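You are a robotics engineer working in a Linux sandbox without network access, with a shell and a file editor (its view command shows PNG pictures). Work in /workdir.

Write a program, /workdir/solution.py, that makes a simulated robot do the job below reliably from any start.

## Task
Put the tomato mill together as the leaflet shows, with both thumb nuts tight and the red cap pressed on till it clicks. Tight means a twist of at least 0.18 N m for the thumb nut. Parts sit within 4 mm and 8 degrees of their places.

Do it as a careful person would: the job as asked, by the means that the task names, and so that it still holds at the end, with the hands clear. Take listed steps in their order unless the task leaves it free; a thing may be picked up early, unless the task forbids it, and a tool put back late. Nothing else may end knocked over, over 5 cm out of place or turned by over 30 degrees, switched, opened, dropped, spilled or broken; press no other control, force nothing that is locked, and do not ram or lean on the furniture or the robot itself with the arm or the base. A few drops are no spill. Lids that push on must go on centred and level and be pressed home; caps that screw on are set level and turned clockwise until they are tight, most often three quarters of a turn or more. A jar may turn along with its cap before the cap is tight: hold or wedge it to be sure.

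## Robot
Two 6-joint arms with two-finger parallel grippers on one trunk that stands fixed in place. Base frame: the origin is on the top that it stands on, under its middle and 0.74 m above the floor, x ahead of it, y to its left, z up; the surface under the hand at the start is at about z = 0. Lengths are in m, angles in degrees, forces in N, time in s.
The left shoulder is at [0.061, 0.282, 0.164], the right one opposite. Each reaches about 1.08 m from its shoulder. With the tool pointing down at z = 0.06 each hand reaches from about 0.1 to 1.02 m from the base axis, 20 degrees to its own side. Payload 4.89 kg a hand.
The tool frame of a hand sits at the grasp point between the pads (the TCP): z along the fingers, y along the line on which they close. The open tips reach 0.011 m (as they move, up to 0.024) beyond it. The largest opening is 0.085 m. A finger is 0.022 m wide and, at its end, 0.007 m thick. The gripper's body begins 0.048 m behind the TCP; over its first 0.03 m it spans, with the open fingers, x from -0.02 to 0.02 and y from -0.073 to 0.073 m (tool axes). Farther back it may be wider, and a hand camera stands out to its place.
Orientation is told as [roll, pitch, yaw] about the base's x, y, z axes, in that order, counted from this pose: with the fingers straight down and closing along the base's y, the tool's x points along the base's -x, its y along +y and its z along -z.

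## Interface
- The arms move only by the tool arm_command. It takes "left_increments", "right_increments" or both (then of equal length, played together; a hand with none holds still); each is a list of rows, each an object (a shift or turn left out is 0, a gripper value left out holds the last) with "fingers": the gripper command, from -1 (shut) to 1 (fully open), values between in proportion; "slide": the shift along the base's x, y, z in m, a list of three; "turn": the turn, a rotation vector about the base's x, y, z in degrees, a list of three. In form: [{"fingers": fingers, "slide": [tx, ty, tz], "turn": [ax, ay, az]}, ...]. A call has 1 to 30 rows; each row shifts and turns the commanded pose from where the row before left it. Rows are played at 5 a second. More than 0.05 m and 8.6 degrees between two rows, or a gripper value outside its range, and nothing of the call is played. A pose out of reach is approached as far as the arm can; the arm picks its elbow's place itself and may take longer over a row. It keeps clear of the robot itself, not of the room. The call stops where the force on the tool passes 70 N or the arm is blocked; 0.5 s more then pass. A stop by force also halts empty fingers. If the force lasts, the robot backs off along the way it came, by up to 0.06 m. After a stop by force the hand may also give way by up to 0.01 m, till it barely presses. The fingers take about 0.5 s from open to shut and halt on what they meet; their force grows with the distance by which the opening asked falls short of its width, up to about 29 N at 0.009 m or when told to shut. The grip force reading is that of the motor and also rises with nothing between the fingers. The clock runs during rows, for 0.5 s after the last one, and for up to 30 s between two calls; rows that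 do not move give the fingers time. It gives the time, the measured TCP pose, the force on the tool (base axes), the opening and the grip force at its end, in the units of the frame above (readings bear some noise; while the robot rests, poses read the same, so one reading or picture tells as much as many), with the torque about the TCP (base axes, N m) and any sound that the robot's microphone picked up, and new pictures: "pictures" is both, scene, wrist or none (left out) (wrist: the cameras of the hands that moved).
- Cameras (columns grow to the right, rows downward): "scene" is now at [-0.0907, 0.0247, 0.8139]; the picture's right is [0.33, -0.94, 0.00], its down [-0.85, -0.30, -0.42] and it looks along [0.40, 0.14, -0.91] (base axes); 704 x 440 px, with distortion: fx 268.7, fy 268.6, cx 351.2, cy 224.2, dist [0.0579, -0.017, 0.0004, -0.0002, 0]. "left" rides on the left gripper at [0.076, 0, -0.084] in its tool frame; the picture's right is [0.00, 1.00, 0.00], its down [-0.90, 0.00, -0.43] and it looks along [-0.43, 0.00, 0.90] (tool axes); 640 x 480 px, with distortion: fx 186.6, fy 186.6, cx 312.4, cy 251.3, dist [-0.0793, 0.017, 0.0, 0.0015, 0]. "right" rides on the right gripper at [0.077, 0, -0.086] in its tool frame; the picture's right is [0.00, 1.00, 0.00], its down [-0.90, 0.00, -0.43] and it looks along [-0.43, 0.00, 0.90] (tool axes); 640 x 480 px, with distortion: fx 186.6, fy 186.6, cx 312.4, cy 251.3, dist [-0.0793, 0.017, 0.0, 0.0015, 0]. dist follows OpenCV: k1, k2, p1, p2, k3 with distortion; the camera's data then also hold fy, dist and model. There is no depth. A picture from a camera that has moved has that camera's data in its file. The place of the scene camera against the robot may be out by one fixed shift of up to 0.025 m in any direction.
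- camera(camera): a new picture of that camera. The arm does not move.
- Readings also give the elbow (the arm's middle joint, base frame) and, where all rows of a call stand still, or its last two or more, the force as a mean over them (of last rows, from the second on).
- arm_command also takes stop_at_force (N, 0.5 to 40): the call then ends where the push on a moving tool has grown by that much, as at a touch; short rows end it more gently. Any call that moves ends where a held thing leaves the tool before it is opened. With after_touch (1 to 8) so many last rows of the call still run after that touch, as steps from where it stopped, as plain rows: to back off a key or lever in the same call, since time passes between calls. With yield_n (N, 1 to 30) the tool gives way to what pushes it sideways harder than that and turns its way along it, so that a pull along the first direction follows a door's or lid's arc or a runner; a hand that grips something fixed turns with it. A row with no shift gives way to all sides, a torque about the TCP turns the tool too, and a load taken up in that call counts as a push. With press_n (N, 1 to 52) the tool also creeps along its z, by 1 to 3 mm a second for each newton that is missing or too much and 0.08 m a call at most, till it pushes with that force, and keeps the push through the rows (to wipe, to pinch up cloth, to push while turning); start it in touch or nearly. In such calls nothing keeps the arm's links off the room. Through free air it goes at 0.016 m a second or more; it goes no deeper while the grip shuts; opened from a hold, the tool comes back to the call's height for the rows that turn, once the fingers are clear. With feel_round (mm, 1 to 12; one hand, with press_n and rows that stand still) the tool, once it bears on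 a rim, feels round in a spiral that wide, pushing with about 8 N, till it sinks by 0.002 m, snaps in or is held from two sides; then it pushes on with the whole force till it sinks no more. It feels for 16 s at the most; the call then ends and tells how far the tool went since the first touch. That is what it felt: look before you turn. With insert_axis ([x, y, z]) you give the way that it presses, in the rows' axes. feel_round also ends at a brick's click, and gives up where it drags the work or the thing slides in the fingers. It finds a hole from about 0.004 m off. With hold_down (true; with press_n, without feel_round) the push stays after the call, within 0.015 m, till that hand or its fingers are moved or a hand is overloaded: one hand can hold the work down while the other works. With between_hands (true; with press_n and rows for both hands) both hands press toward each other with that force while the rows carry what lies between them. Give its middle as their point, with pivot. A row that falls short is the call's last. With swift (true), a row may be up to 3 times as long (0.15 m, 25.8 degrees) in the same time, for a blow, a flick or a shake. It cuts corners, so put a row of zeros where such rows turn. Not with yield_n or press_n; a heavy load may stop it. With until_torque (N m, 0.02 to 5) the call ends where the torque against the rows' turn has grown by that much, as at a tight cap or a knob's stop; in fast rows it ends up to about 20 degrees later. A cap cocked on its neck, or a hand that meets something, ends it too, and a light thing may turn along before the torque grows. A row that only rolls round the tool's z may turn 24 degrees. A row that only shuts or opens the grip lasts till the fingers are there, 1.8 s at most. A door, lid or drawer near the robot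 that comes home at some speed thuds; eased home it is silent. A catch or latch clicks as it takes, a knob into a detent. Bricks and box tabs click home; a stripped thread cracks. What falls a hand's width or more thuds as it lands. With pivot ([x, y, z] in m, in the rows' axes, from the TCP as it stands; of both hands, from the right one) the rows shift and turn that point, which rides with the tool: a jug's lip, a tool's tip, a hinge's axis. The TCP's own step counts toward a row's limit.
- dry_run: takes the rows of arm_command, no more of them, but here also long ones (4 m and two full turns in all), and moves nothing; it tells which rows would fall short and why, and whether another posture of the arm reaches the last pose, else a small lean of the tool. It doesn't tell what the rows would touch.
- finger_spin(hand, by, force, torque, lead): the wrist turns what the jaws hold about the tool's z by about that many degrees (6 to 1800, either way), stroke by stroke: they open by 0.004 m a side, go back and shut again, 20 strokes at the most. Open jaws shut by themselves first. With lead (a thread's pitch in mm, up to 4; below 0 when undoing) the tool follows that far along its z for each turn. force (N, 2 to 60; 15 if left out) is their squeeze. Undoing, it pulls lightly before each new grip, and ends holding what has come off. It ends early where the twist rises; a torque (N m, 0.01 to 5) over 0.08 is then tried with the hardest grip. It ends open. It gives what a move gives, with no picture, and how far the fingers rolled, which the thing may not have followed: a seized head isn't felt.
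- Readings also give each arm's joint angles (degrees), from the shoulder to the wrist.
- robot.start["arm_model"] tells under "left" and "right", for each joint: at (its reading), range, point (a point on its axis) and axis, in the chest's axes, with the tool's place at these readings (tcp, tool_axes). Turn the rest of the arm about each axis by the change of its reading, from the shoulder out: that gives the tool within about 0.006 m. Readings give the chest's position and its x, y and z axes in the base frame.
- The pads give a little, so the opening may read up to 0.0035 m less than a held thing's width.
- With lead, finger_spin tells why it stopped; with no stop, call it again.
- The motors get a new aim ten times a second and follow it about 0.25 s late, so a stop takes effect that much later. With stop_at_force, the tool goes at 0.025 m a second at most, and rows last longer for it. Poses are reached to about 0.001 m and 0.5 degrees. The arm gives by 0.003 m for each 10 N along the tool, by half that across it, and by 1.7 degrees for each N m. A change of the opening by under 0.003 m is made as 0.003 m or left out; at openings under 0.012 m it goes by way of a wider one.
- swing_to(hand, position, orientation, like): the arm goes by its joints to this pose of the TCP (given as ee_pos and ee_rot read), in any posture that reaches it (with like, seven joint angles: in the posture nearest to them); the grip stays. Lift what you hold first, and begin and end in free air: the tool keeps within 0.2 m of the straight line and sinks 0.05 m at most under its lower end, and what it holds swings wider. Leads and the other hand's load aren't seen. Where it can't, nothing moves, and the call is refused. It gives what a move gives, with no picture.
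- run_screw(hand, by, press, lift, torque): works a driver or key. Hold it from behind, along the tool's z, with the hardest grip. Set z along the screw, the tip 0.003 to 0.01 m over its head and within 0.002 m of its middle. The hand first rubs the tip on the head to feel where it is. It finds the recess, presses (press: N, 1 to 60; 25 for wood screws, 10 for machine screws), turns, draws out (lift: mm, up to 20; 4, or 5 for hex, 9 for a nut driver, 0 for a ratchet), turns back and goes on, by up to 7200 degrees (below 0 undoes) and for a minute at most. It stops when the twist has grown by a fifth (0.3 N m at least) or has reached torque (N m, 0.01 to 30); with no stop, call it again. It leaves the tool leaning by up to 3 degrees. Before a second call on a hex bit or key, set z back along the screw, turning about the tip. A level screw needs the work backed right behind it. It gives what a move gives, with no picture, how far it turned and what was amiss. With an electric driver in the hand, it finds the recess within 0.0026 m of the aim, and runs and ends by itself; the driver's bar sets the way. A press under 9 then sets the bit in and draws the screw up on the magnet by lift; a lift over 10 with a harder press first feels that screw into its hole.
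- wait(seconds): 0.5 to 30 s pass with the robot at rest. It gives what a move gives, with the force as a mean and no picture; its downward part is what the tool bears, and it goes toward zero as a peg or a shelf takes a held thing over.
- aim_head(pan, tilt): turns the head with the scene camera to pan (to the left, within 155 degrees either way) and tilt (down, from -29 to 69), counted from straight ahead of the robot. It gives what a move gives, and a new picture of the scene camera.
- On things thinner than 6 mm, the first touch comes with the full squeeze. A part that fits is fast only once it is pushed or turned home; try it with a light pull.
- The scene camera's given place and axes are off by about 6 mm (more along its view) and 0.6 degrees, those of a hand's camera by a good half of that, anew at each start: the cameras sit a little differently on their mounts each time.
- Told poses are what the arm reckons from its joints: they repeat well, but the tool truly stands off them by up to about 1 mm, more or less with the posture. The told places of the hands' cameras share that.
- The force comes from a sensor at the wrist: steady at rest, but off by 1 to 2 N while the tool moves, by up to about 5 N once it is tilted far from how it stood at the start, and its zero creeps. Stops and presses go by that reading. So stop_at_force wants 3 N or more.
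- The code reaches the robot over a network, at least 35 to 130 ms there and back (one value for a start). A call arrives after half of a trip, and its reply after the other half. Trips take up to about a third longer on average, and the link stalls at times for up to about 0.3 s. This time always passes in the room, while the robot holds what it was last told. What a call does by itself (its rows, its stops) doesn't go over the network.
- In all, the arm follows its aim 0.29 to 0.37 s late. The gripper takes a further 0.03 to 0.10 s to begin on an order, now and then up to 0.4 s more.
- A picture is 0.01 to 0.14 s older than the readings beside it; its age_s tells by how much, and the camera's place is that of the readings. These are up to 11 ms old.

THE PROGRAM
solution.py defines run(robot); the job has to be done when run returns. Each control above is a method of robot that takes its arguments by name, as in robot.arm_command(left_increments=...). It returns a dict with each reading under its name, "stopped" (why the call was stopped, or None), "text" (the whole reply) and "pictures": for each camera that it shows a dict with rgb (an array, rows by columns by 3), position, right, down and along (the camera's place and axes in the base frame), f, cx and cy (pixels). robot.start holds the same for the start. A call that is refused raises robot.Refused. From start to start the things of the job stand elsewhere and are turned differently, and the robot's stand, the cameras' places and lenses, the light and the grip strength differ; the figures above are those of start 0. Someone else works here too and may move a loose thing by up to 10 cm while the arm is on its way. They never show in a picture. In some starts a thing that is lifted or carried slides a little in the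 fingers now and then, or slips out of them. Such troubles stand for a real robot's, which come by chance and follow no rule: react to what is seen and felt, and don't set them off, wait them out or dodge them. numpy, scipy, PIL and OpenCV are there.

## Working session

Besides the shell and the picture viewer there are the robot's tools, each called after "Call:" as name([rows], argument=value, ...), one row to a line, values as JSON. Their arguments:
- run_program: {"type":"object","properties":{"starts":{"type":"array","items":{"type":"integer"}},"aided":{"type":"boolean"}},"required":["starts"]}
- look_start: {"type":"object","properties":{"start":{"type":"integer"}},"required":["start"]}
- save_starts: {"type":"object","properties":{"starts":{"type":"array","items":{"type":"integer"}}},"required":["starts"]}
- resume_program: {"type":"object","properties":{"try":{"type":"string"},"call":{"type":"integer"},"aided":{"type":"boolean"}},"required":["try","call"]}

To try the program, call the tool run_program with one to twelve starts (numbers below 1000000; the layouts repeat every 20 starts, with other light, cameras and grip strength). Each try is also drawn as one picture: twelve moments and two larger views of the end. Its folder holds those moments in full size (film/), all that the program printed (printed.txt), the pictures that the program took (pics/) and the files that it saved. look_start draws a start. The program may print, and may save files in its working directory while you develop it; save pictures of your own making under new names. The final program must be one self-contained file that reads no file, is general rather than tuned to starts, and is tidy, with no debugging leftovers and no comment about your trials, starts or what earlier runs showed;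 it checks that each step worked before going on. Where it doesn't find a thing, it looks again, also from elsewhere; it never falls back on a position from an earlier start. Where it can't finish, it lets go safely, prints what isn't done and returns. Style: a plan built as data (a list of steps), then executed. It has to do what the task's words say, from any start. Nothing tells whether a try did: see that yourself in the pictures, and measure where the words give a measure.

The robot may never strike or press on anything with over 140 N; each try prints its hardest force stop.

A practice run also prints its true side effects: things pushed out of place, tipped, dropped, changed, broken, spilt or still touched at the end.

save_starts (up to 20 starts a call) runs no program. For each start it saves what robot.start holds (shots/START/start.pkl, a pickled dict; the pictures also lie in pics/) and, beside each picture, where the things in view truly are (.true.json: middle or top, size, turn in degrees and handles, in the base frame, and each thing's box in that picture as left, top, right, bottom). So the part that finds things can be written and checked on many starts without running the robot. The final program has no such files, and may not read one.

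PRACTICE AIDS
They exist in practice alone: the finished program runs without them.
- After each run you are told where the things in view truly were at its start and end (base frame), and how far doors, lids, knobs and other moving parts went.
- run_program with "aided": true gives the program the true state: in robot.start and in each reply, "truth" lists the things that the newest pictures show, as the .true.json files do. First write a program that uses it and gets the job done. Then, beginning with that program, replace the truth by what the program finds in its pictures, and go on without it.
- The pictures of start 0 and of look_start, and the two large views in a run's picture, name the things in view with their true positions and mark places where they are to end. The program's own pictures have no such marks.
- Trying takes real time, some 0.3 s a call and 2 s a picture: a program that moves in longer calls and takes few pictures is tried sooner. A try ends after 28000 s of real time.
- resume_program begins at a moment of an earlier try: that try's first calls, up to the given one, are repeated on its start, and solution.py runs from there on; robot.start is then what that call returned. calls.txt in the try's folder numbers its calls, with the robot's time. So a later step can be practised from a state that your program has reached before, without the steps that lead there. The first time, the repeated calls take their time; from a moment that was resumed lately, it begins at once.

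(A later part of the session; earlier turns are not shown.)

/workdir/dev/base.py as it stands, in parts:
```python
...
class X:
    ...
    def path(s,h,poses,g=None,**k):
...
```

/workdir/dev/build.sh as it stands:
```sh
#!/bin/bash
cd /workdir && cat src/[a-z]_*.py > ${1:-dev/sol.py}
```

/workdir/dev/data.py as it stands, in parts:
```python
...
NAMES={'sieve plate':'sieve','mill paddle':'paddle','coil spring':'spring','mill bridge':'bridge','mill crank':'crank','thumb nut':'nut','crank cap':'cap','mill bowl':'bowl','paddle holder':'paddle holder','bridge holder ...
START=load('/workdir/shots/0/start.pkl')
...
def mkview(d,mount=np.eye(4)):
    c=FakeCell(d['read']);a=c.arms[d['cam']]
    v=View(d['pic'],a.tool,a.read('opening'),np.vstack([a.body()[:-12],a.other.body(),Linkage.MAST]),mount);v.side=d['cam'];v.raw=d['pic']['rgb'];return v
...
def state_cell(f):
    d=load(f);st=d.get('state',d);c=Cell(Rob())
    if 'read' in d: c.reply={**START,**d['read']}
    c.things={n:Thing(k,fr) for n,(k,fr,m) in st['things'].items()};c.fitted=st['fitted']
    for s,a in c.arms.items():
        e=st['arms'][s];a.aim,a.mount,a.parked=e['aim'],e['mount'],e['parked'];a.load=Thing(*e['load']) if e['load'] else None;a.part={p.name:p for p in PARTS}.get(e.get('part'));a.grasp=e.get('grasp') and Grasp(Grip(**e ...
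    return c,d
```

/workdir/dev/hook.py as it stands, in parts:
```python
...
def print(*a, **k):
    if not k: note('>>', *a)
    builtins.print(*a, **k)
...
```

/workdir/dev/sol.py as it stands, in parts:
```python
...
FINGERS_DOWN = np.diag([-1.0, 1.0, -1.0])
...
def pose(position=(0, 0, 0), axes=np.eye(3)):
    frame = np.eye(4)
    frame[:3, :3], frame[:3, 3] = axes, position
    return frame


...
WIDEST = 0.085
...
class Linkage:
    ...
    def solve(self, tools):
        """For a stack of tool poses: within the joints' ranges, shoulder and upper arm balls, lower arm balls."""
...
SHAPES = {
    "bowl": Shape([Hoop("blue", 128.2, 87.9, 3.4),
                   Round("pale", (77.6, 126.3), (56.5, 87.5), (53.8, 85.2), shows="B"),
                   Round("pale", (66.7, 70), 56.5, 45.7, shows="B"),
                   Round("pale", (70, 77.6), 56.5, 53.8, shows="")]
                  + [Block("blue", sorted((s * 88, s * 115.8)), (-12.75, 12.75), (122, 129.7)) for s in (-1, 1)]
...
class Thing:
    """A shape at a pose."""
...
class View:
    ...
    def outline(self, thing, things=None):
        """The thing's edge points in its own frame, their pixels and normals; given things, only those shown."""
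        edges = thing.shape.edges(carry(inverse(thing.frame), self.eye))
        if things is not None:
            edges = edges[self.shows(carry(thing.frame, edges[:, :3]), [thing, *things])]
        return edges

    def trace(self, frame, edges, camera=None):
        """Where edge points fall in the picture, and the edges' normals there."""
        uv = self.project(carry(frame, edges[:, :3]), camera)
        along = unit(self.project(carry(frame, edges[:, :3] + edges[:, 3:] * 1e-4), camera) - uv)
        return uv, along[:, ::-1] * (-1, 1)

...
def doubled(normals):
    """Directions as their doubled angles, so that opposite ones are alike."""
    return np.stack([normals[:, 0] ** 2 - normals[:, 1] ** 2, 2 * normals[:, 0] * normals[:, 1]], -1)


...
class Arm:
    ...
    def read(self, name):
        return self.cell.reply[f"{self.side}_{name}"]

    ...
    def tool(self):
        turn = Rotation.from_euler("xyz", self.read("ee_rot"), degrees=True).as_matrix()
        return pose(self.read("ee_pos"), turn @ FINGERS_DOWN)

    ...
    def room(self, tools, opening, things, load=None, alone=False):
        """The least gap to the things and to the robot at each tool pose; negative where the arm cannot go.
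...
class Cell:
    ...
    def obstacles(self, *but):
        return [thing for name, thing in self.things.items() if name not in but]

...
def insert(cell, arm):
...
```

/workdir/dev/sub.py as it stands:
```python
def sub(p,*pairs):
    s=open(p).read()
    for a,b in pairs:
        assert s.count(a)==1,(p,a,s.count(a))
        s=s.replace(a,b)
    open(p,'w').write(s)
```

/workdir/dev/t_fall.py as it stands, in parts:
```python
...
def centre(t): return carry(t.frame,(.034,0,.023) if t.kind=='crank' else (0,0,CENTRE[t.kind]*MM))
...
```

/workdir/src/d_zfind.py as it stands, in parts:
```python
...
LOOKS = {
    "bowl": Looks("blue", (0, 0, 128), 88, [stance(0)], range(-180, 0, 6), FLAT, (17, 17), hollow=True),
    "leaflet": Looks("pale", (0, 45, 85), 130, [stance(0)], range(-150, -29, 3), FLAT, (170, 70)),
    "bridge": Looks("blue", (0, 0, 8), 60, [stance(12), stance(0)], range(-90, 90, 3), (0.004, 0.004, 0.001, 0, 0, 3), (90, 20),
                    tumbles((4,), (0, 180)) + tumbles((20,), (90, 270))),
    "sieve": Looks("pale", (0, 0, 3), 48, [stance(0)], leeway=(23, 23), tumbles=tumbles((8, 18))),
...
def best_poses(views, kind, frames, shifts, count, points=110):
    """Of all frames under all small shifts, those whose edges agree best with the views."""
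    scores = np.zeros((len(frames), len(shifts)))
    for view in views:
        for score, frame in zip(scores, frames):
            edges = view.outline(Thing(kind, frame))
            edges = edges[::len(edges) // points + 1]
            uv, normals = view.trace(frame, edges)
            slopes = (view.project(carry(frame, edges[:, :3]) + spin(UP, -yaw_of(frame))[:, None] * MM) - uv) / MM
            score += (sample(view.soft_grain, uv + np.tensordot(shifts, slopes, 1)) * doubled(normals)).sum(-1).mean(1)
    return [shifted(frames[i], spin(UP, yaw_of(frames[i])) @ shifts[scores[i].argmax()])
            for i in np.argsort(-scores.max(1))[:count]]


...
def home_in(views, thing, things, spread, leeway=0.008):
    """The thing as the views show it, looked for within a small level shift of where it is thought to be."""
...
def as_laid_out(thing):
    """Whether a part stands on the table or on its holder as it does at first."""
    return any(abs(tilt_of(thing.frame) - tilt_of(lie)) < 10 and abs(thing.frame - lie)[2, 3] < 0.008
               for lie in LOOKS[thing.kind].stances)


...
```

View /workdir/v/a.png

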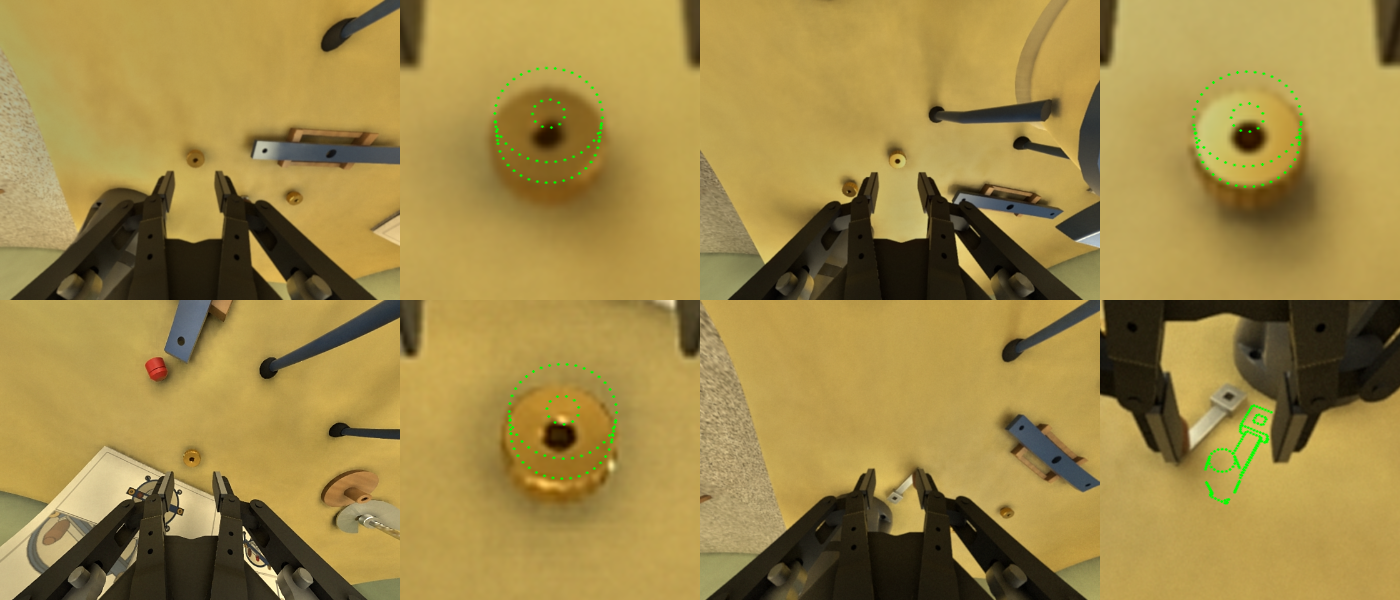

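```bash
cd /workdir/dev; cat > t_re2.py <<'E'
from data import *
from multiprocessing import Pool
import re
from t_fall import centre
WORD={v:k for k,v in NAMES.items()}
def cases(pat):
    for d in sorted(glob.glob(f'/workdir/runs/{pat}*')):
        L=open(d+'/trace.txt').read().split('\n');fs=sorted(glob.glob(d+'/s0*.pkl'));name=None
        for l in L:
            m=re.match(r'\[(\d+)\] grasp (.*) (left|right) ',l)
            if m:
                f=[f for f in fs if int(f[-8:-4])>int(m[1])][:1]
                if f: yield f[0],m[2]
def one(a):
    f,name=a;c,d=state_cell(f)
    if name not in c.things or not d['truth']: return None
    t=c.things[name]
    if t.kind not in sys.argv[2:]: return None
    T=[x for x in d['truth'] if x['name']==WORD[t.kind] and np.linalg.norm(centre(t)-x['centre'])<.008]
    if not T: return None
    v=mkview(d,d['state']['arms'][d['cam']]['mount'])
    g=home_in([v],t,c.obstacles(name),LOOKS[t.kind].spread)
    return t.kind+('' if as_laid_out(t) else '*'),np.linalg.norm((centre(g)-T[0]['centre'])[:2])*1e3,g.merit,f[-22:]
if __name__=='__main__':
    with Pool(2) as p: R=[r for r in p.map(one,sorted(set(cases(sys.argv[1])))) if r]
    for k in sorted({r[0] for r in R}):
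        x=np.array([r[1:3] for r in R if r[0]==k]);print(k,len(x),'err med %.1f max %.1f'%(np.median(x[:,0]),x[:,0].max()),'merit min %.2f 10%% %.2f med %.2f'%(x[:,1].min(),np.percentile(x[:,1],10),np.median(x[:,1])),[(r[3],'%.1f %.2f'%r[1:3]) for r in R if r[0]==k and r[1]>2.5])
E
python3 t_re2.py '02[789]' nut cap spring; cd ..; python3 - <<'E'
import sys;sys.path.insert(0,'dev')
from sub import sub
sub('src/d_zfind.py',("            edges = view.outline(Thing(kind, frame))\n","            edges = view.outline(Thing(kind, frame), () if SHAPES[kind].extent < 0.03 else None)\n"),
("* doubled(normals)).sum(-1).mean(1)","* doubled(normals)).sum((1, 2)) / (len(edges) + 5)"))
E
dev/build.sh; cd dev; python3 t_re2.py '02[789]' nut cap spring crank
```

```text
cap 33 err med 0.7 max 1.5 merit min 0.59 10% 0.69 med 0.75 []
cap* 8 err med 1.0 max 2.3 merit min 0.54 10% 0.62 med 0.69 []
nut 72 err med 4.3 max 8.8 merit min 0.14 10% 0.29 med 0.52 [('/027_start66/s0150.pkl', '4.9 0.33'), ('/027_start69/s0130.pkl', '5.2 0.44'), ('/027_start70/s0235.pkl', '4.9 0.44'), ('/027_start72/s0157.pkl', '4.9 0.38'), ('/027_start73/s0156.pkl', '6.1 0.36'), ('/027_start73/s0193.pkl', '5.4 0.34'), ('/027_start74/s0125.pkl', '4.4 0.33'), ('/027_start74/s0158.pkl', '4.7 0.33'), ('/027_start75/s0148.pkl', '5.5 0.28'), ('/027_start75/s0164.pkl', '4.9 0.30'), ('/027_start75/s0181.pkl', '4.3 0.29'), ('/027_start75/s0244.pkl', '5.1 0.28'), ('/027_start76/s0174.pkl', '4.9 0.48'), ('/027_start77/s0126.pkl', '5.7 0.22'), ('/027_start77/s0163.pkl', '6.8 0.42'), ('/028_start79/s0127.pkl', '5.1 0.30'), ('/028_start81/s0135.pkl', '4.5 0.47'), ('/028_start83/s0148.pkl', '4.4 0.27'), ('/028_start85/s0146.pkl', '4.7 0.56'), ('/028_start86/s0139.pkl', '5.3 0.30'), ('/028_start86/s0162.pkl', '4.9 0.29'), ('/028_start87/s0126.pkl',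 '4.8 0.52'), ('/028_start87/s0147.pkl', '4.5 0.54'), ('/028_start89/s0137.pkl', '5.6 0.53'), ('029_start100/s0092.pkl', '5.8 0.50'), ('029_start100/s0114.pkl', '7.2 0.50'), ('029_start101/s0096.pkl', '5.0 0.39'), ('029_start101/s0309.pkl', '5.7 0.34'), ('/029_start90/s0103.pkl', '6.3 0.47'), ('/029_start90/s0275.pkl', '4.1 0.38'), ('/029_start91/s0100.pkl', '5.1 0.52'), ('/029_start91/s0130.pkl', '7.0 0.25'), ('/029_start95/s0135.pkl', '4.9 0.38'), ('/029_start95/s0394.pkl', '4.1 0.47'), ('/029_start96/s0117.pkl', '4.3 0.47'), ('/029_start96/s0162.pkl', '8.8 0.14'), ('/029_start97/s0096.pkl', '5.0 0.48'), ('/029_start97/s0228.pkl', '3.8 0.52'), ('/029_start99/s0123.pkl', '5.1 0.32'), ('/029_start99/s0141.pkl', '4.3 0.47')]
nut* 6 err med 0.9 max 1.8 merit min 0.28 10% 0.32 med 0.51 []
spring 43 err med 0.9 max 7.1 merit min 0.08 10% 0.80 med 0.85 [('/027_start67/s0195.pkl', '7.1 0.08'), ('/027_start67/s0256.pkl', '4.7 0.51')]
spring* 16 err med 1.1 max 2.3 merit min 0.54 10% 0.61 med 0.82 []
cap 33 err med 0.7 max 1.5 merit min 0.59 10% 0.69 med 0.75 []
cap* 8 err med 1.0 max 2.3 merit min 0.54 10% 0.62 med 0.68 []
crank 40 err med 0.7 max 3.4 merit min 0.47 10% 0.56 med 0.65 [('/027_start73/s0238.pkl', '3.4 0.66')]
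crank* 8 err med 1.1 max 7.6 merit min 0.39 10% 0.41 med 0.48 [('029_start101/s0178.pkl', '7.6 0.48')]
nut 72 err med 0.6 max 1.9 merit min 0.49 10% 0.53 med 0.66 []
nut* 6 err med 0.9 max 1.5 merit min 0.31 10% 0.33 med 0.51 []
spring 43 err med 0.9 max 5.0 merit min 0.20 10% 0.80 med 0.85 [('/027_start67/s0195.pkl', '5.0 0.20'), ('/027_start67/s0256.pkl', '4.6 0.52')]
spring* 16 err med 1.1 max 2.3 merit min 0.54 10% 0.61 med 0.82 []
```

```bash
cd /workdir/dev; python3 t_re2.py '02[789]' crank paddle sieve bridge;  cd ..; python3 - <<'E'
import sys;sys.path.insert(0,'dev')
from sub import sub
sub('src/d_zfind.py',("            edges = view.outline(Thing(kind, frame), () if SHAPES[kind].extent < 0.03 else None)\n","            edges = view.outline(Thing(kind, frame), hiding)\n"),
("    scores = np.zeros((len(frames), len(shifts)))\n","    scores = np.zeros((len(frames), len(shifts)))\n    hiding = () if len(frames) == 1 or SHAPES[kind].extent < 0.03 else None\n"))
E
dev/build.sh; cd dev; python3 t_re2.py '02[789]' crank paddle sieve bridge; cat t_onseat.py | head -40
python3 - <<'E'
from data import *
c,d=state_cell(sorted(glob.glob('/workdir/runs/029_start98/s05*.pkl'))[0]);a=c.arms['right']
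for p,y,l in (((271.4,-322.1,168.6),-60.4,33.3),((209.9,-276.6,152.8),-85.1,0),((210.3,-296.7,249.7),-40,0)):
    T=pose(np.array(p)/1e3,Rotation.from_euler('xyz',(0,l,y),degrees=True).as_matrix()@FINGERS_DOWN);print(a.room([T],WIDEST,[])*1e3)
E
```

```text
bridge 21 err med 0.6 max 1.4 merit min 0.82 10% 0.83 med 0.85 []
crank 40 err med 0.7 max 3.4 merit min 0.47 10% 0.56 med 0.65 [('/027_start73/s0238.pkl', '3.4 0.66')]
crank* 8 err med 1.1 max 7.6 merit min 0.39 10% 0.41 med 0.48 [('029_start101/s0178.pkl', '7.6 0.48')]
paddle 30 err med 0.6 max 1.7 merit min 0.49 10% 0.53 med 0.63 []
sieve 27 err med 0.9 max 2.0 merit min 0.71 10% 0.72 med 0.77 []
bridge 21 err med 0.6 max 1.4 merit min 0.82 10% 0.83 med 0.85 []
crank 40 err med 0.7 max 3.4 merit min 0.47 10% 0.56 med 0.65 [('/027_start73/s0238.pkl', '3.4 0.67')]
crank* 8 err med 1.0 max 2.0 merit min 0.39 10% 0.41 med 0.49 []
paddle 30 err med 0.6 max 1.7 merit min 0.49 10% 0.53 med 0.63 []
sieve 27 err med 0.9 max 2.0 merit min 0.71 10% 0.72 med 0.77 []
from data import *
import re,collections
np.set_printoptions(precision=2,suppress=True,linewidth=200)
D=collections.defaultdict(list)
for run in sorted(glob.glob('/workdir/runs/%s_*'%sys.argv[1])):
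    f=run+'/trace.txt' if os.path.exists(run+'/trace.txt') else run+'/printed.txt';seen=set()
    for l in open(f):
        m=re.match(r'\[(\d+)\] (?:inspect|on_seat) (first nut|second nut|\w+)',l)
        if not m or m[2] in seen: continue
        seen.add(m[2]);c,d=state_cell(run+'/s%04d.pkl'%int(m[1]));arm=c.arms[d['cam']];v=mkview(d,arm.mount)
        i=[p.name for p in PARTS].index(m[2]);c.locate_mill([v])
        for tag,p in (('present',PARTS[i]),('absent',PARTS[i+1] if i<7 else None)):
            if p is None: continue
            if tag=='absent': c.things.pop(p.name,None)
            seat=c.things['bowl'].frame@pose(np.multiply(p.seat,MM));r=3*(len(LOOKS[p.kind].yaws)>1)
            th=home_in([v],Thing(p.kind,seat),c.obstacles(p.name),(.0015,.0015,0,r,r,r),.003)
            D[p.name,tag].append((th.merit,np.linalg.norm((th.frame-seat)[:3,3])*1000,tilt_of(th.frame)))
for k in sorted(D):
    a=np.array(D[k]);print(k,'merit',np.sort(a[:,0]),'off max %.1f tilt max %.1f'%(a[:,1].max(),a[:,2].max()))
[48.54232945]
[39.57255421]
[61.40967851]
```

```bash
cd /workdir/dev; python3 - <<'E'
from data import *
np.set_printoptions(precision=0,suppress=True,linewidth=200)
for f in sorted(glob.glob('/workdir/runs/029_start98/s0*.pkl'))[-16:]:
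    c,d=state_cell(f);a=c.arms['right'];ok,up,lo=a.linkage.solve(a.tool[None])
    print(f[-8:-4],a.tool[:3,3]*1e3,a.read('ee_rot'),a.read('joint angles'),np.array(a.read('elbow'))*1e3,up[0,15,:3]*1e3,a.room([a.tool],WIDEST,[])*1e3)
for j in START['arm_model']['right']['range'],: print(j)
E
sed -n '/^49[0-9]/,/^500/p' ../runs/029_start98/calls.txt | cut -c1-200 | head -20; ls ../runs/029_start98/film
```

```text
0476 [426. 215. 250.] [-0.4, 0.0, -52.8] [49.5, 32.9, 0.0, 61.2, 93.7, 89.9, 102.3] [ 205. -240.  521.] [ 105. -155.  521.] [69.]
0478 [423. 168. 250.] [-0.3, 0.3, 47.4] [47.2, 26.8, 0.0, 70.6, 97.0, 90.3, -0.1] [ 185. -275.  543.] [  89. -186.  543.] [69.]
0480 [469. 174. 250.] [-0.3, 0.0, 147.4] [44.7, 30.8, 0.0, 64.6, 95.7, 89.9, -102.7] [ 210. -262.  529.] [ 118. -169.  529.] [69.]
0482 [475. 155.  59.] [-0.3, 0.1, -59.1] [43.2, 37.6, 0.0, 83.0, 120.3, 89.9, 102.4] [ 244. -237.  501.] [ 154. -142.  501.] [69.]
0484 [468. 109.  89.] [-0.4, 0.2, 40.5] [40.9, 30.8, 0.0, 89.6, 120.2, 90.4, 0.5] [ 220. -272.  529.] [ 134. -173.  529.] [69.]
0486 [501. 101.  59.] [-0.2, -0.1, 110.6] [38.5, 34.4, 0.0, 88.8, 123.4, 90.0, -72.1] [ 243. -265.  515.] [ 162. -163.  515.] [69.]
0489 [452. 151.  81.] [2.6, -36.2, -35.6] [56.3, 38.5, 0.0, 86.3, 126.8, 126.2, 90.4] [ 201. -196.  496.] [  92. -123.  496.] [31.]
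0503 [ 243. -288.  250.] [-0.1, 0.2, -110.3] [-0.8, -46.7, 0.0, 131.4, 84.7, 89.8, 109.4] [-249. -409.  456.] [-247. -278.  456.] [69.]
0505 [ 210. -297.  250.] [0.0, -0.1, -40.3] [-4.2, -54.0, 0.0, 132.6, 78.7, 90.0, 36.1] [-282. -388.  414.] [-273. -258.  414.] [61.]
0507 [ 233. -346.  249.] [-0.1, -0.2, 89.5] [-22.6, -55.7, 0.0, 132.8, 77.1, 89.8, -112.1] [-261. -279.  404.] [-211. -158.  404.] [59.]
0512 [ 243. -287.  250.] [-0.3, 0.3, -110.2] [-0.9, -46.5, 0.0, 131.2, 84.5, 89.6, 109.3] [-248. -408.  456.] [-246. -278.  457.] [70.]
0514 [ 210. -296.  250.] [0.2, 0.2, -40.0] [-4.4, -54.0, 0.0, 132.5, 78.4, 89.7, 35.6] [-282. -386.  414.] [-272. -256.  414.] [61.]
0516 [ 233. -345.  250.] [0.0, 0.0, 89.6] [-21.8, -55.4, 0.0, 132.7, 77.3, 90.0, -111.4] [-262. -283.  405.] [-214. -162.  406.] [59.]
0521 [ 244. -288.  250.] [-0.1, -0.3, -110.6] [-0.2, -46.2, 0.0, 131.3, 84.9, 90.2, 110.4] [-247. -412.  458.] [-246. -281.  459.] [69.]
0523 [ 210. -296.  249.] [0.0, -0.3, -40.3] [-3.5, -53.8, 0.0, 132.6, 79.0, 90.2, 36.8] [-282. -392.  415.] [-274. -262.  415.] [61.]
0525 [ 233. -345.  250.] [0.0, -0.1, 89.5] [-22.1, -55.4, 0.0, 132.6, 77.1, 89.9, -111.7] [-262. -282.  405.] [-213. -161.  405.] [60.]
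[[-170.0, 170.0], [-95.0, 112.0], [0.0, 0.0], [2.0, 164.0], [-66.0, 273.0], [-170.0, 170.0], [-175.0, 175.0]]
490 1178.8 s arm_command
491 1182.1 s arm_command
492 1183.0 s arm_command
493 1184.1 s arm_command
494 1185.4 s arm_command
495 1191.6 s arm_command
496 1194.9 s arm_command
497 1196.0 s arm_command
498 1197.1 s arm_command
499 1199.1 s arm_command
500 1200.0 s arm_command
00_0s.png
01_41s.png
02_106s.png
03_155s.png
04_226s.png
05_315s.png
06_393s.png
07_554s.png
08_776s.png
09_960s.png
10_1126s.png
11_1256s.png
```

```bash
cd /workdir; wc -l src/*.py; cat dev/build.sh dev/mk.sh; ls; ls dev
```

```text
   83 src/a_head.py
   86 src/b_kin.py
  212 src/c_shapes.py
  213 src/d_view.py
  251 src/d_zfind.py
  234 src/e_arm.py
  226 src/f_cell.py
  246 src/g_take.py
  201 src/h_seat.py
  102 src/i_plan.py
 1854 total
#!/bin/bash
cd /workdir && cat src/[a-z]_*.py > ${1:-dev/sol.py}
#!/bin/bash
# dev build: sources + hooks (+ optional extra file)
cd /workdir && dev/build.sh && cat dev/sol.py dev/hook.py $1 > solution.py && python3 -c "import ast;ast.parse(open('solution.py').read())"
bak
dev
pics
runs
shots
solution.py
src
start0
v
__pycache__
base.py
build.sh
chk.py
data.py
drops.py
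hook.py
kin.py
m1.py
m2.py
m3.py
m4.py
meas.py
mk.sh
sol.py
sub.py
sum_right.py
t_68.py
t_82.py
t_bal.py
t_cal.py
t_cal2.py
t_col.py
t_col2.py
t_col3.py
t_dry.py
t_fall.py
t_far.py
t_find.py
t_find2.py
t_fit.py
t_geo.py
t_held.py
t_ins.py
t_legs.py
t_loose.py
t_mask.py
t_mast.py
t_nutgeo.py
t_onseat.py
t_plan.py
t_re.py
t_re2.py
t_rel.py
t_rend.py
t_right.py
t_self.py
t_slide.py
t_surv.py
t_tb2.py
t_truth.py
t_tumble.py
t_way.py
t_why.py
t_x.py
tr.sh
v_crop.py
v_run.py
vz.py
x_cap.py
x_crank.py
x_drop.py
x_drop2.py
x_dry.py
x_mast.py
x_noise.py
x_nut.py
x_right.py
```

```bash
cd /workdir; cat src/a_head.py src/b_kin.py src/c_shapes.py
```

```text
import heapq
from contextlib import suppress
from dataclasses import dataclass, replace
from functools import cached_property
from itertools import compress, cycle, islice, product
from typing import Callable

import cv2
import numpy as np
from scipy.ndimage import gaussian_filter1d
from scipy.spatial.transform import Rotation

UP = np.array([0.0, 0.0, 1.0])
FINGERS_DOWN = np.diag([-1.0, 1.0, -1.0])


class Trouble(Exception):
    """Something did not go as meant; the step may be tried again."""


class NoWay(Trouble):
    """An arm has no clear way to where it should go, and has stayed where it was."""


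def unit(v):
    return v / (np.linalg.norm(v, axis=-1, keepdims=True) + 1e-12)


def wrap(degrees):
    return (degrees + 180.0) % 360.0 - 180.0


def spin(axis, degrees):
    return Rotation.from_rotvec(np.asarray(axis, float) * degrees, degrees=True).as_matrix()


def pose(position=(0, 0, 0), axes=np.eye(3)):
    frame = np.eye(4)
    frame[:3, :3], frame[:3, 3] = axes, position
    return frame


def shifted(frame, by):
    return pose(frame[:3, 3] + by, frame[:3, :3])


def raised(frame, by):
    return shifted(frame, UP * by)


def carry(frame, points):
    """Points given in a frame, in the frame's parent."""
    return np.asarray(points) @ frame[:3, :3].T + frame[:3, 3]


def inverse(frame):
    return np.linalg.inv(frame)


def turn_between(a, b):
    """Rotation vector in degrees, base axes, from frame a to frame b."""
    return Rotation.from_matrix(b[:3, :3] @ a[:3, :3].T).as_rotvec(degrees=True)


def yaw_of(frame):
    """The frame's turn about the vertical, once its tilt is taken out."""
    return np.degrees(np.arctan2(frame[1, 0] - frame[0, 1], frame[0, 0] + frame[1, 1]))


def tilt_of(frame):
    return np.degrees(np.arccos(np.clip(frame[2, 2], -1, 1)))


def tool_axes(yaw, lean=0.0):
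    """Fingers down, the camera looking toward yaw; a lean tips the wrist back, to the camera's side."""
    return spin(UP, yaw) @ spin((0, 1, 0), -lean) @ FINGERS_DOWN


def straight(a, b, step=0.04, angle=8.0):
    """Poses along the straight way from a to b, one for each row."""
    slide, turn = b[:3, 3] - a[:3, 3], turn_between(a, b)
    rows = max(1, int(np.ceil(max(np.linalg.norm(slide) / step, np.linalg.norm(turn) / angle))))
    return [pose(a[:3, 3] + slide * t, spin(turn, t) @ a[:3, :3]) for t in np.arange(1, rows + 1) / rows]


# ---------------------------------------------------------------- the robot's own shape

UPPER_ARM, FOREARM, WRIST_LINK, TOOL_LENGTH = 0.425, 0.392, 0.100, 0.242
SHOULDER_OFFSET, FOREARM_OFFSET, TOOL_OFFSET = 0.138, 0.007, 0.134
CAMERA_AT = np.array([0.076, 0.0, -0.084])
WIDEST = 0.085


def tip_reach(opening):
    """How far the finger tips reach beyond the TCP."""
    return np.interp(opening, [0.017, 0.025, 0.034, 0.055, 0.085], [0.0242, 0.0239, 0.0231, 0.020, 0.011])


def beads(a, b, radius, count):
    """A row of balls (x, y, z, radius) from a to b; a and b may be stacks of points."""
    a, b = np.asarray(a, float), np.asarray(b, float)
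    centres = a[..., None, :] + (b - a)[..., None, :] * np.linspace(0, 1, count)[:, None]
    return np.concatenate([centres, np.full(centres.shape[:-1] + (1,), radius)], -1)


def hand_balls(opening):
    """The gripper and its camera as balls in the tool frame."""
    tip, half = tip_reach(opening), opening / 2
    balls = [beads((0, 0, -0.095), (0, 0, -0.16), 0.041, 4),
             beads((0, -0.012, -0.072), (0, 0.012, -0.072), 0.028, 2),
             beads((0.05, 0, -0.105), CAMERA_AT + (0.004, 0, -0.01), 0.027, 2)]
    for side in (-1, 1):
        for x in (-0.008, 0, 0.008):
            balls.append(beads((x, side * (half + 0.0035), tip - 0.0036), (x, side * (half + 0.0035), tip - 0.036), 0.0037, 6))
        balls.append(beads((0, side * (half + 0.006), tip - 0.014), (0, side * (half + 0.007), tip - 0.032), 0.007, 3))
        balls.append(beads((0, side * (half + 0.016), tip - 0.046), (0, side * (0.042 + half * 0.35), -0.07), 0.017, 4))
    return np.vstack(balls)


def gap(balls, others):
    """The least gap between each stack of balls and a set of other balls."""
    apart = np.linalg.norm(balls[..., :, None, :3] - others[..., None, :, :3], axis=-1)
    return (apart - balls[..., :, None, 3] - others[..., None, :, 3]).min(axis=(-1, -2))


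class Linkage:
    """Where an arm's links lie for given tool poses, in the elbow-up posture that it starts in."""

    MAST = np.vstack([beads((0, 0, 0.01), (0, 0, 0.04), 0.06, 2), beads((0.055, 0, 0.085), (-0.09, 0, 0.085), 0.04, 5),
                      beads((-0.012, 0, 0.12), (-0.143, 0, 0.7), 0.03, 20)])

    def __init__(self, side, start):
        self.sign = 1 if side == "left" else -1
        self.hub = np.add(start["chest position"], start["arm_model"][side]["point"][0])
        self.column = np.vstack([beads(self.hub * (1, 1, 0) + UP * 0.02, self.hub * (1, 1, 0) + UP * 0.05, 0.076, 2),
                                 beads(self.hub - UP * 0.07, self.hub + UP * 0.02, 0.061, 3)])

    def bearing(self, point):
        """Direction of the arm's plane, in degrees, with the wrist over a point."""
        dx, dy = point[..., 0] - self.hub[0], point[..., 1] - self.hub[1]
        aside = np.arcsin(np.minimum(TOOL_OFFSET / np.hypot(dx, dy), 1))
        return np.degrees(np.arctan2(dy, dx) + self.sign * aside)

    def solve(self, tools):
        """For a stack of tool poses: within the joints' ranges, shoulder and upper arm balls, lower arm balls."""
        along = tools[:, :3, 2]
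        wrist = tools[:, :3, 3] - along * TOOL_LENGTH
        bearing = np.radians(self.bearing(wrist))
        out = np.stack([np.cos(bearing), np.sin(bearing), 0 * bearing], 1)
        inward = np.cross(out, UP) * self.sign
        link = unit(np.cross(inward, along)) * self.sign
        knuckle = wrist - link * WRIST_LINK
        ahead, high = ((knuckle - self.hub) * out).sum(1), knuckle[:, 2] - self.hub[2]
        span = np.hypot(ahead, high)
        cosine = (UPPER_ARM ** 2 + span ** 2 - FOREARM ** 2) / (2 * UPPER_ARM * span)
        rise = np.arctan2(high, ahead) + np.arccos(np.clip(cosine, -1, 1))
        elbow = self.hub + UPPER_ARM * (out * np.cos(rise)[:, None] + UP * np.sin(rise)[:, None])
        roll = np.degrees(np.arccos(np.clip(-(tools[:, :3, 0] * link).sum(1), -1, 1)))
        ok = ((span > 0.135) & (span < UPPER_ARM + FOREARM - 0.012) & (ahead > 0.03) & (roll < 168)
              & (np.abs(np.degrees(bearing)) < 168))
        near = knuckle - inward * (TOOL_OFFSET - FOREARM_OFFSET)
        upper = np.concatenate([beads(self.hub + inward * 0.04, self.hub + inward * 0.155, 0.061, 4),
                                beads(self.hub + inward * SHOULDER_OFFSET, elbow + inward * SHOULDER_OFFSET, 0.052, 12),
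                                beads(elbow + inward * 0.02, elbow + inward * 0.15, 0.058, 4)], 1)
        lower = np.concatenate([beads(elbow + inward * FOREARM_OFFSET, near, 0.04, 11),
                                beads(near - inward * 0.02, knuckle, 0.042, 5),
                                beads(knuckle - link * 0.02, wrist, 0.042, 4),
                                beads(wrist - along * 0.025, wrist + along * 0.07, 0.042, 4)], 1)
        return ok, upper, lower


# ---------------------------------------------------------------- the things' shapes
# Sizes are written in mm and kept in m. A solid tells its signed distance and its edges (points and tangents).

MM = 0.001


def segment(a, b, spacing):
    a, b = np.asarray(a, float), np.asarray(b, float)
    count = max(2, int(np.linalg.norm(b - a) / spacing))
    points = a + (b - a) * ((np.arange(count) + 0.5) / count)[:, None]
    return np.hstack([points, np.tile(unit(b - a), (count, 1))])


def ring(centre, radius, z, spacing):
    count = max(10, int(2 * np.pi * radius / spacing))
    angle = (np.arange(count) + 0.5) * 2 * np.pi / count
    cos, sin = np.cos(angle), np.sin(angle)
    return np.stack([centre[0] + radius * cos, centre[1] + radius * sin, z + 0 * cos, -sin, cos, 0 * cos], 1)


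def overhang(*excess):
    """Signed distance from how far a point lies beyond each pair of faces."""
    excess = np.stack(excess)
    return np.sqrt((np.maximum(excess, 0) ** 2).sum(0)) + np.minimum(excess.max(0), 0)


class Round:
    """A cylinder or cone, perhaps bored. shows: t, b (top, bottom), T, B (the same of the bore), s (sides)."""

    def __init__(self, colour, z, radius, bore=0, at=(0, 0), shows="tbTs"):
        self.colour, self.shows = colour, shows
        self.z, self.at = np.multiply(z, MM), np.multiply(at, MM)
        self.radius, self.bore = np.broadcast_to(radius, 2) * MM, np.broadcast_to(bore, 2) * MM

    def distance(self, p):
        r, z = np.hypot(p[..., 0] - self.at[0], p[..., 1] - self.at[1]), p[..., 2]
        radial = r - np.interp(z, self.z, self.radius)
        if self.bore.any():
            radial = np.maximum(radial, np.interp(z, self.z, self.bore) - r)
        slope = (self.radius[1] - self.radius[0]) / (self.z[1] - self.z[0])
        return overhang(radial / np.hypot(1, slope), np.maximum(self.z[0] - z, z - self.z[1]))

    def edges(self, eye, spacing):
        rims = {"b": (self.radius[0], 0), "t": (self.radius[1], 1), "B": (self.bore[0], 0), "T": (self.bore[1], 1)}
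        found = [ring(self.at, r, self.z[end], spacing) for key, (r, end) in rims.items() if key in self.shows and r]
        dx, dy = eye[:2] - self.at
        level = self.radius[0] + (self.radius[1] - self.radius[0]) * (eye[2] - self.z[0]) / (self.z[1] - self.z[0])
        if "s" in self.shows and abs(level) < np.hypot(dx, dy):
            for angle in np.arctan2(dy, dx) + np.array([-1, 1]) * np.arccos(level / np.hypot(dx, dy)):
                out = np.array([np.cos(angle), np.sin(angle)])
                found.append(segment(*[(*(self.at + out * r), z) for r, z in zip(self.radius, self.z)], spacing))
        return found

    def points(self, spacing):
        levels = np.linspace(*self.z, int(np.ptp(self.z) / spacing) + 2)
        found = []
        for z in levels:
            inner, outer = np.interp(z, self.z, self.bore), np.interp(z, self.z, self.radius)
            count = int((outer - inner) / spacing) + 1
            found += [ring(self.at, inner + (outer - inner) * (k + 0.5) / count, z, spacing) for k in range(count)]
        return np.vstack(found)[:, :3]


class Hoop:
    """A ring of round wire about the z axis."""

    def __init__(self, colour, z, radius, wire):
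        self.colour, self.z, self.radius, self.wire = colour, z * MM, radius * MM, wire * MM

    def distance(self, p):
        return np.hypot(np.hypot(p[..., 0], p[..., 1]) - self.radius, p[..., 2] - self.z) - self.wire

    def edges(self, eye, spacing):
        core = ring((0, 0), self.radius, self.z, spacing)
        aside = np.hstack([unit(np.cross(core[:, 3:], eye - core[:, :3])) * self.wire, 0 * core[:, 3:]])
        return [core + aside, core - aside]

    def points(self, spacing):
        return ring((0, 0), self.radius, self.z, spacing)[:, :3]


class Block:
    """A box, with round holes (x, radius) or a square one marked on its faces, perhaps leant back about x."""

    def __init__(self, colour, x, y, z, holes=(), square=0, lean=0, shows=True):
        self.colour, self.holes, self.square, self.shows = colour, holes, square * MM, shows
        self.low, self.high = np.transpose([x, y, z]) * MM
        self.axes = spin((1, 0, 0), -lean)

    def distance(self, p):
        p = p @ self.axes
        return overhang(*np.moveaxis(np.maximum(self.low - p, p - self.high), -1, 0))

    def edges(self, eye, spacing):
        if not self.shows:
            return []
        corners = [np.where([i & 1, i & 2, i & 4], self.high, self.low) for i in range(8)]
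        found = [segment(corners[i], corners[i | bit], spacing) for i in range(8) for bit in (1, 2, 4) if not i & bit]
        face = self.high[2] if eye[2] > self.high[2] else self.low[2]
        found += [ring((x * MM, 0), radius * MM, face, spacing / 2) for x, radius in self.holes]
        if self.square:
            a = self.square
            found += [segment((a * u, a * v, face), (-a * v, a * u, face), spacing) for u in (-1, 1) for v in (-1, 1)]
        return [np.hstack([e[:, :3] @ self.axes.T, e[:, 3:] @ self.axes.T]) for e in found]

    def points(self, spacing):
        counts = ((self.high - self.low) / spacing).astype(int) + 1
        grid = np.stack(np.meshgrid(*[(np.arange(n) + 0.5) / n for n in counts]), -1).reshape(-1, 3)
        return (self.low + grid * (self.high - self.low)) @ self.axes.T


class Blade:
    """The paddle's blade: five sixths of a turn of a screw."""

    colour, SWEEP, INNER, OUTER = "pale", np.radians(300), 0.014, 0.049

    def height(self, angle):
        return 0.0223 - 0.0188 * angle / self.SWEEP

    def at(self, radius, angle):
        return np.stack([radius * np.cos(angle), radius * np.sin(angle), self.height(angle) + 0 * radius], -1)

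    def distance(self, p):
        r, angle = np.hypot(p[..., 0], p[..., 1]), np.arctan2(p[..., 1], p[..., 0]) % (2 * np.pi)
        past = np.minimum(angle - self.SWEEP, 2 * np.pi - angle) * r
        return overhang(r - self.OUTER, np.abs(p[..., 2] - self.height(angle) + 0.0004) - 0.0008,
                        np.where(angle > self.SWEEP, past, -1))

    def edges(self, eye, spacing):
        angle = np.linspace(0.04, self.SWEEP - 0.04, int(self.SWEEP * self.OUTER / spacing))
        rim = self.at(self.OUTER, angle)
        return [np.hstack([rim, unit(self.at(self.OUTER, angle + 0.01) - rim)])] + [
            segment(self.at(self.INNER + 0.002, end), self.at(self.OUTER, end), spacing / 1.5) for end in (0.0, self.SWEEP)]

    def points(self, spacing):
        return np.vstack([self.at(r, np.linspace(0.1, self.SWEEP - 0.1, int(self.SWEEP * r / spacing) + 2))
                          for r in np.arange(self.OUTER - 0.003, self.INNER, -spacing)])


class Shape:
    """A kind of thing: its solids, and how far apart its edges are sampled."""

    def __init__(self, solids, spacing):
        self.solids, self.spacing = solids, spacing * MM
        clouds = [solid.points(self.spacing * 2) for solid in solids]
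        self.cloud = np.vstack(clouds)
        self.colours = np.concatenate([[solid.colour] * len(cloud) for solid, cloud in zip(solids, clouds)])
        self.middle = (self.cloud.min(0) + self.cloud.max(0)) / 2
        self.extent = np.linalg.norm(self.cloud - self.middle, axis=1).max() + self.spacing * 2

    def distance(self, points):
        return np.min([solid.distance(points) for solid in self.solids], axis=0)

    def edges(self, eye):
        return np.vstack([edge for solid in self.solids for edge in solid.edges(eye, self.spacing)])


STUD_X, STUD_TOP, RIM_TOP, LEDGE = 0.102, 0.154, 0.130, 0.070

SHAPES = {
    "bowl": Shape([Hoop("blue", 128.2, 87.9, 3.4),
                   Round("pale", (77.6, 126.3), (56.5, 87.5), (53.8, 85.2), shows="B"),
                   Round("pale", (66.7, 70), 56.5, 45.7, shows="B"),
                   Round("pale", (70, 77.6), 56.5, 53.8, shows="")]
                  + [Block("blue", sorted((s * 88, s * 115.8)), (-12.75, 12.75), (122, 129.7)) for s in (-1, 1)]
                  + [Round("pale", (130, 154), 3, at=(s * 102, 0), shows="s") for s in (-1, 1)]
                  + [Round("black", z, r, at=(s * at, t * at), shows="") for s in (-1, 1) for t in (-1, 1)
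                     for z, r, at in (((0, 8), 12, 72.5), ((8, 55), 8, 70), ((55, 100), 10, 64))], 4),
    "sieve": Shape([Round("pale", (0, 2.6), 52.8, shows="tb"), Round("pale", (2.6, 18.5), 11, 4.5, shows="tTs")], 3),
    "paddle": Shape([Blade(), Round("pale", (0, 14), 3.7, shows=""), Round("pale", (14, 23.2), 14.2, shows="t"),
                     Round("pale", (23.2, 68.6), 6.35, shows="ts"),
                     Block("pale", (-4.25, 4.25), (-4.25, 4.25), (68.6, 80)),
                     Round("pale", (80, 90), 2.6, shows="ts")], 3),
    "spring": Shape([Round("black", (1.5, 31.5), 10.2, 7.2, shows="tbs")], 2),
    "bridge": Shape([Block("blue", (-115.9, 115.9), (-12.95, 12.95), (0, 8), holes=((-102, 3.6), (0, 7.05), (102, 3.6)))], 4),
    "nut": Shape([Round("brass", (5, 16), 12, 3.6), Round("brass", (0, 5), 7.2, 3.6, shows="tbBs")], 2),
    "crank": Shape([Block("pale", (-12, 12), (-12, 12), (0, 10.3), square=4.4),
                    Block("pale", (12, 76), (-6.75, 6.75), (0, 5)),
                    Round("wood", (5, 28), (9, 12.3), at=(68, 0), shows="s"),
                    Round("wood", (28, 46), (12.3, 8), at=(68, 0), shows="ts")], 2.5),
    "cap": Shape([Round("red", (0, 13.7), 10.8, 3.6, shows="tbBs"), Round("red", (13.7, 18), (10.8, 7.8), shows="ts")], 2),
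    "paddle holder": Shape([Round("wood", (0, 6), 45, shows="tb"), Round("wood", (6, 28), 10, 4.5, shows="tTs")], 3),
    "bridge holder": Shape([Block("wood", (s * 55 - 6, s * 55 + 6), (-30, 30), (0, 12)) for s in (-1, 1)]
                           + [Block("wood", (-49, 49), (s * 26 - 4, s * 26 + 4), (0, 5)) for s in (-1, 1)], 4),
    "leaflet": Shape([Block("pale", (-210, 210), (0, 3), (0, 298), lean=27.5),
                      Block("pale", (-210, 210), (80, 190), (0, 120), shows=False)], 10),
}


class Thing:
    """A shape at a pose."""

    def __init__(self, kind, frame):
        self.kind, self.shape, self.frame = kind, SHAPES[kind], frame
        self.merit = 0.0

    @property
    def middle(self):
        return carry(self.frame, self.shape.middle)

    @property
    def lowest(self):
        return carry(self.frame, self.shape.cloud)[:, 2].min()

    def distance(self, points, within=0.06):
        """Signed distance of points in the base frame; beyond `within` only a lower bound."""
        apart = np.linalg.norm(points - self.middle, axis=-1) - self.shape.extent
        near = apart < within
        apart[near] = self.shape.distance(carry(inverse(self.frame), points[near]))
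        return apart
```

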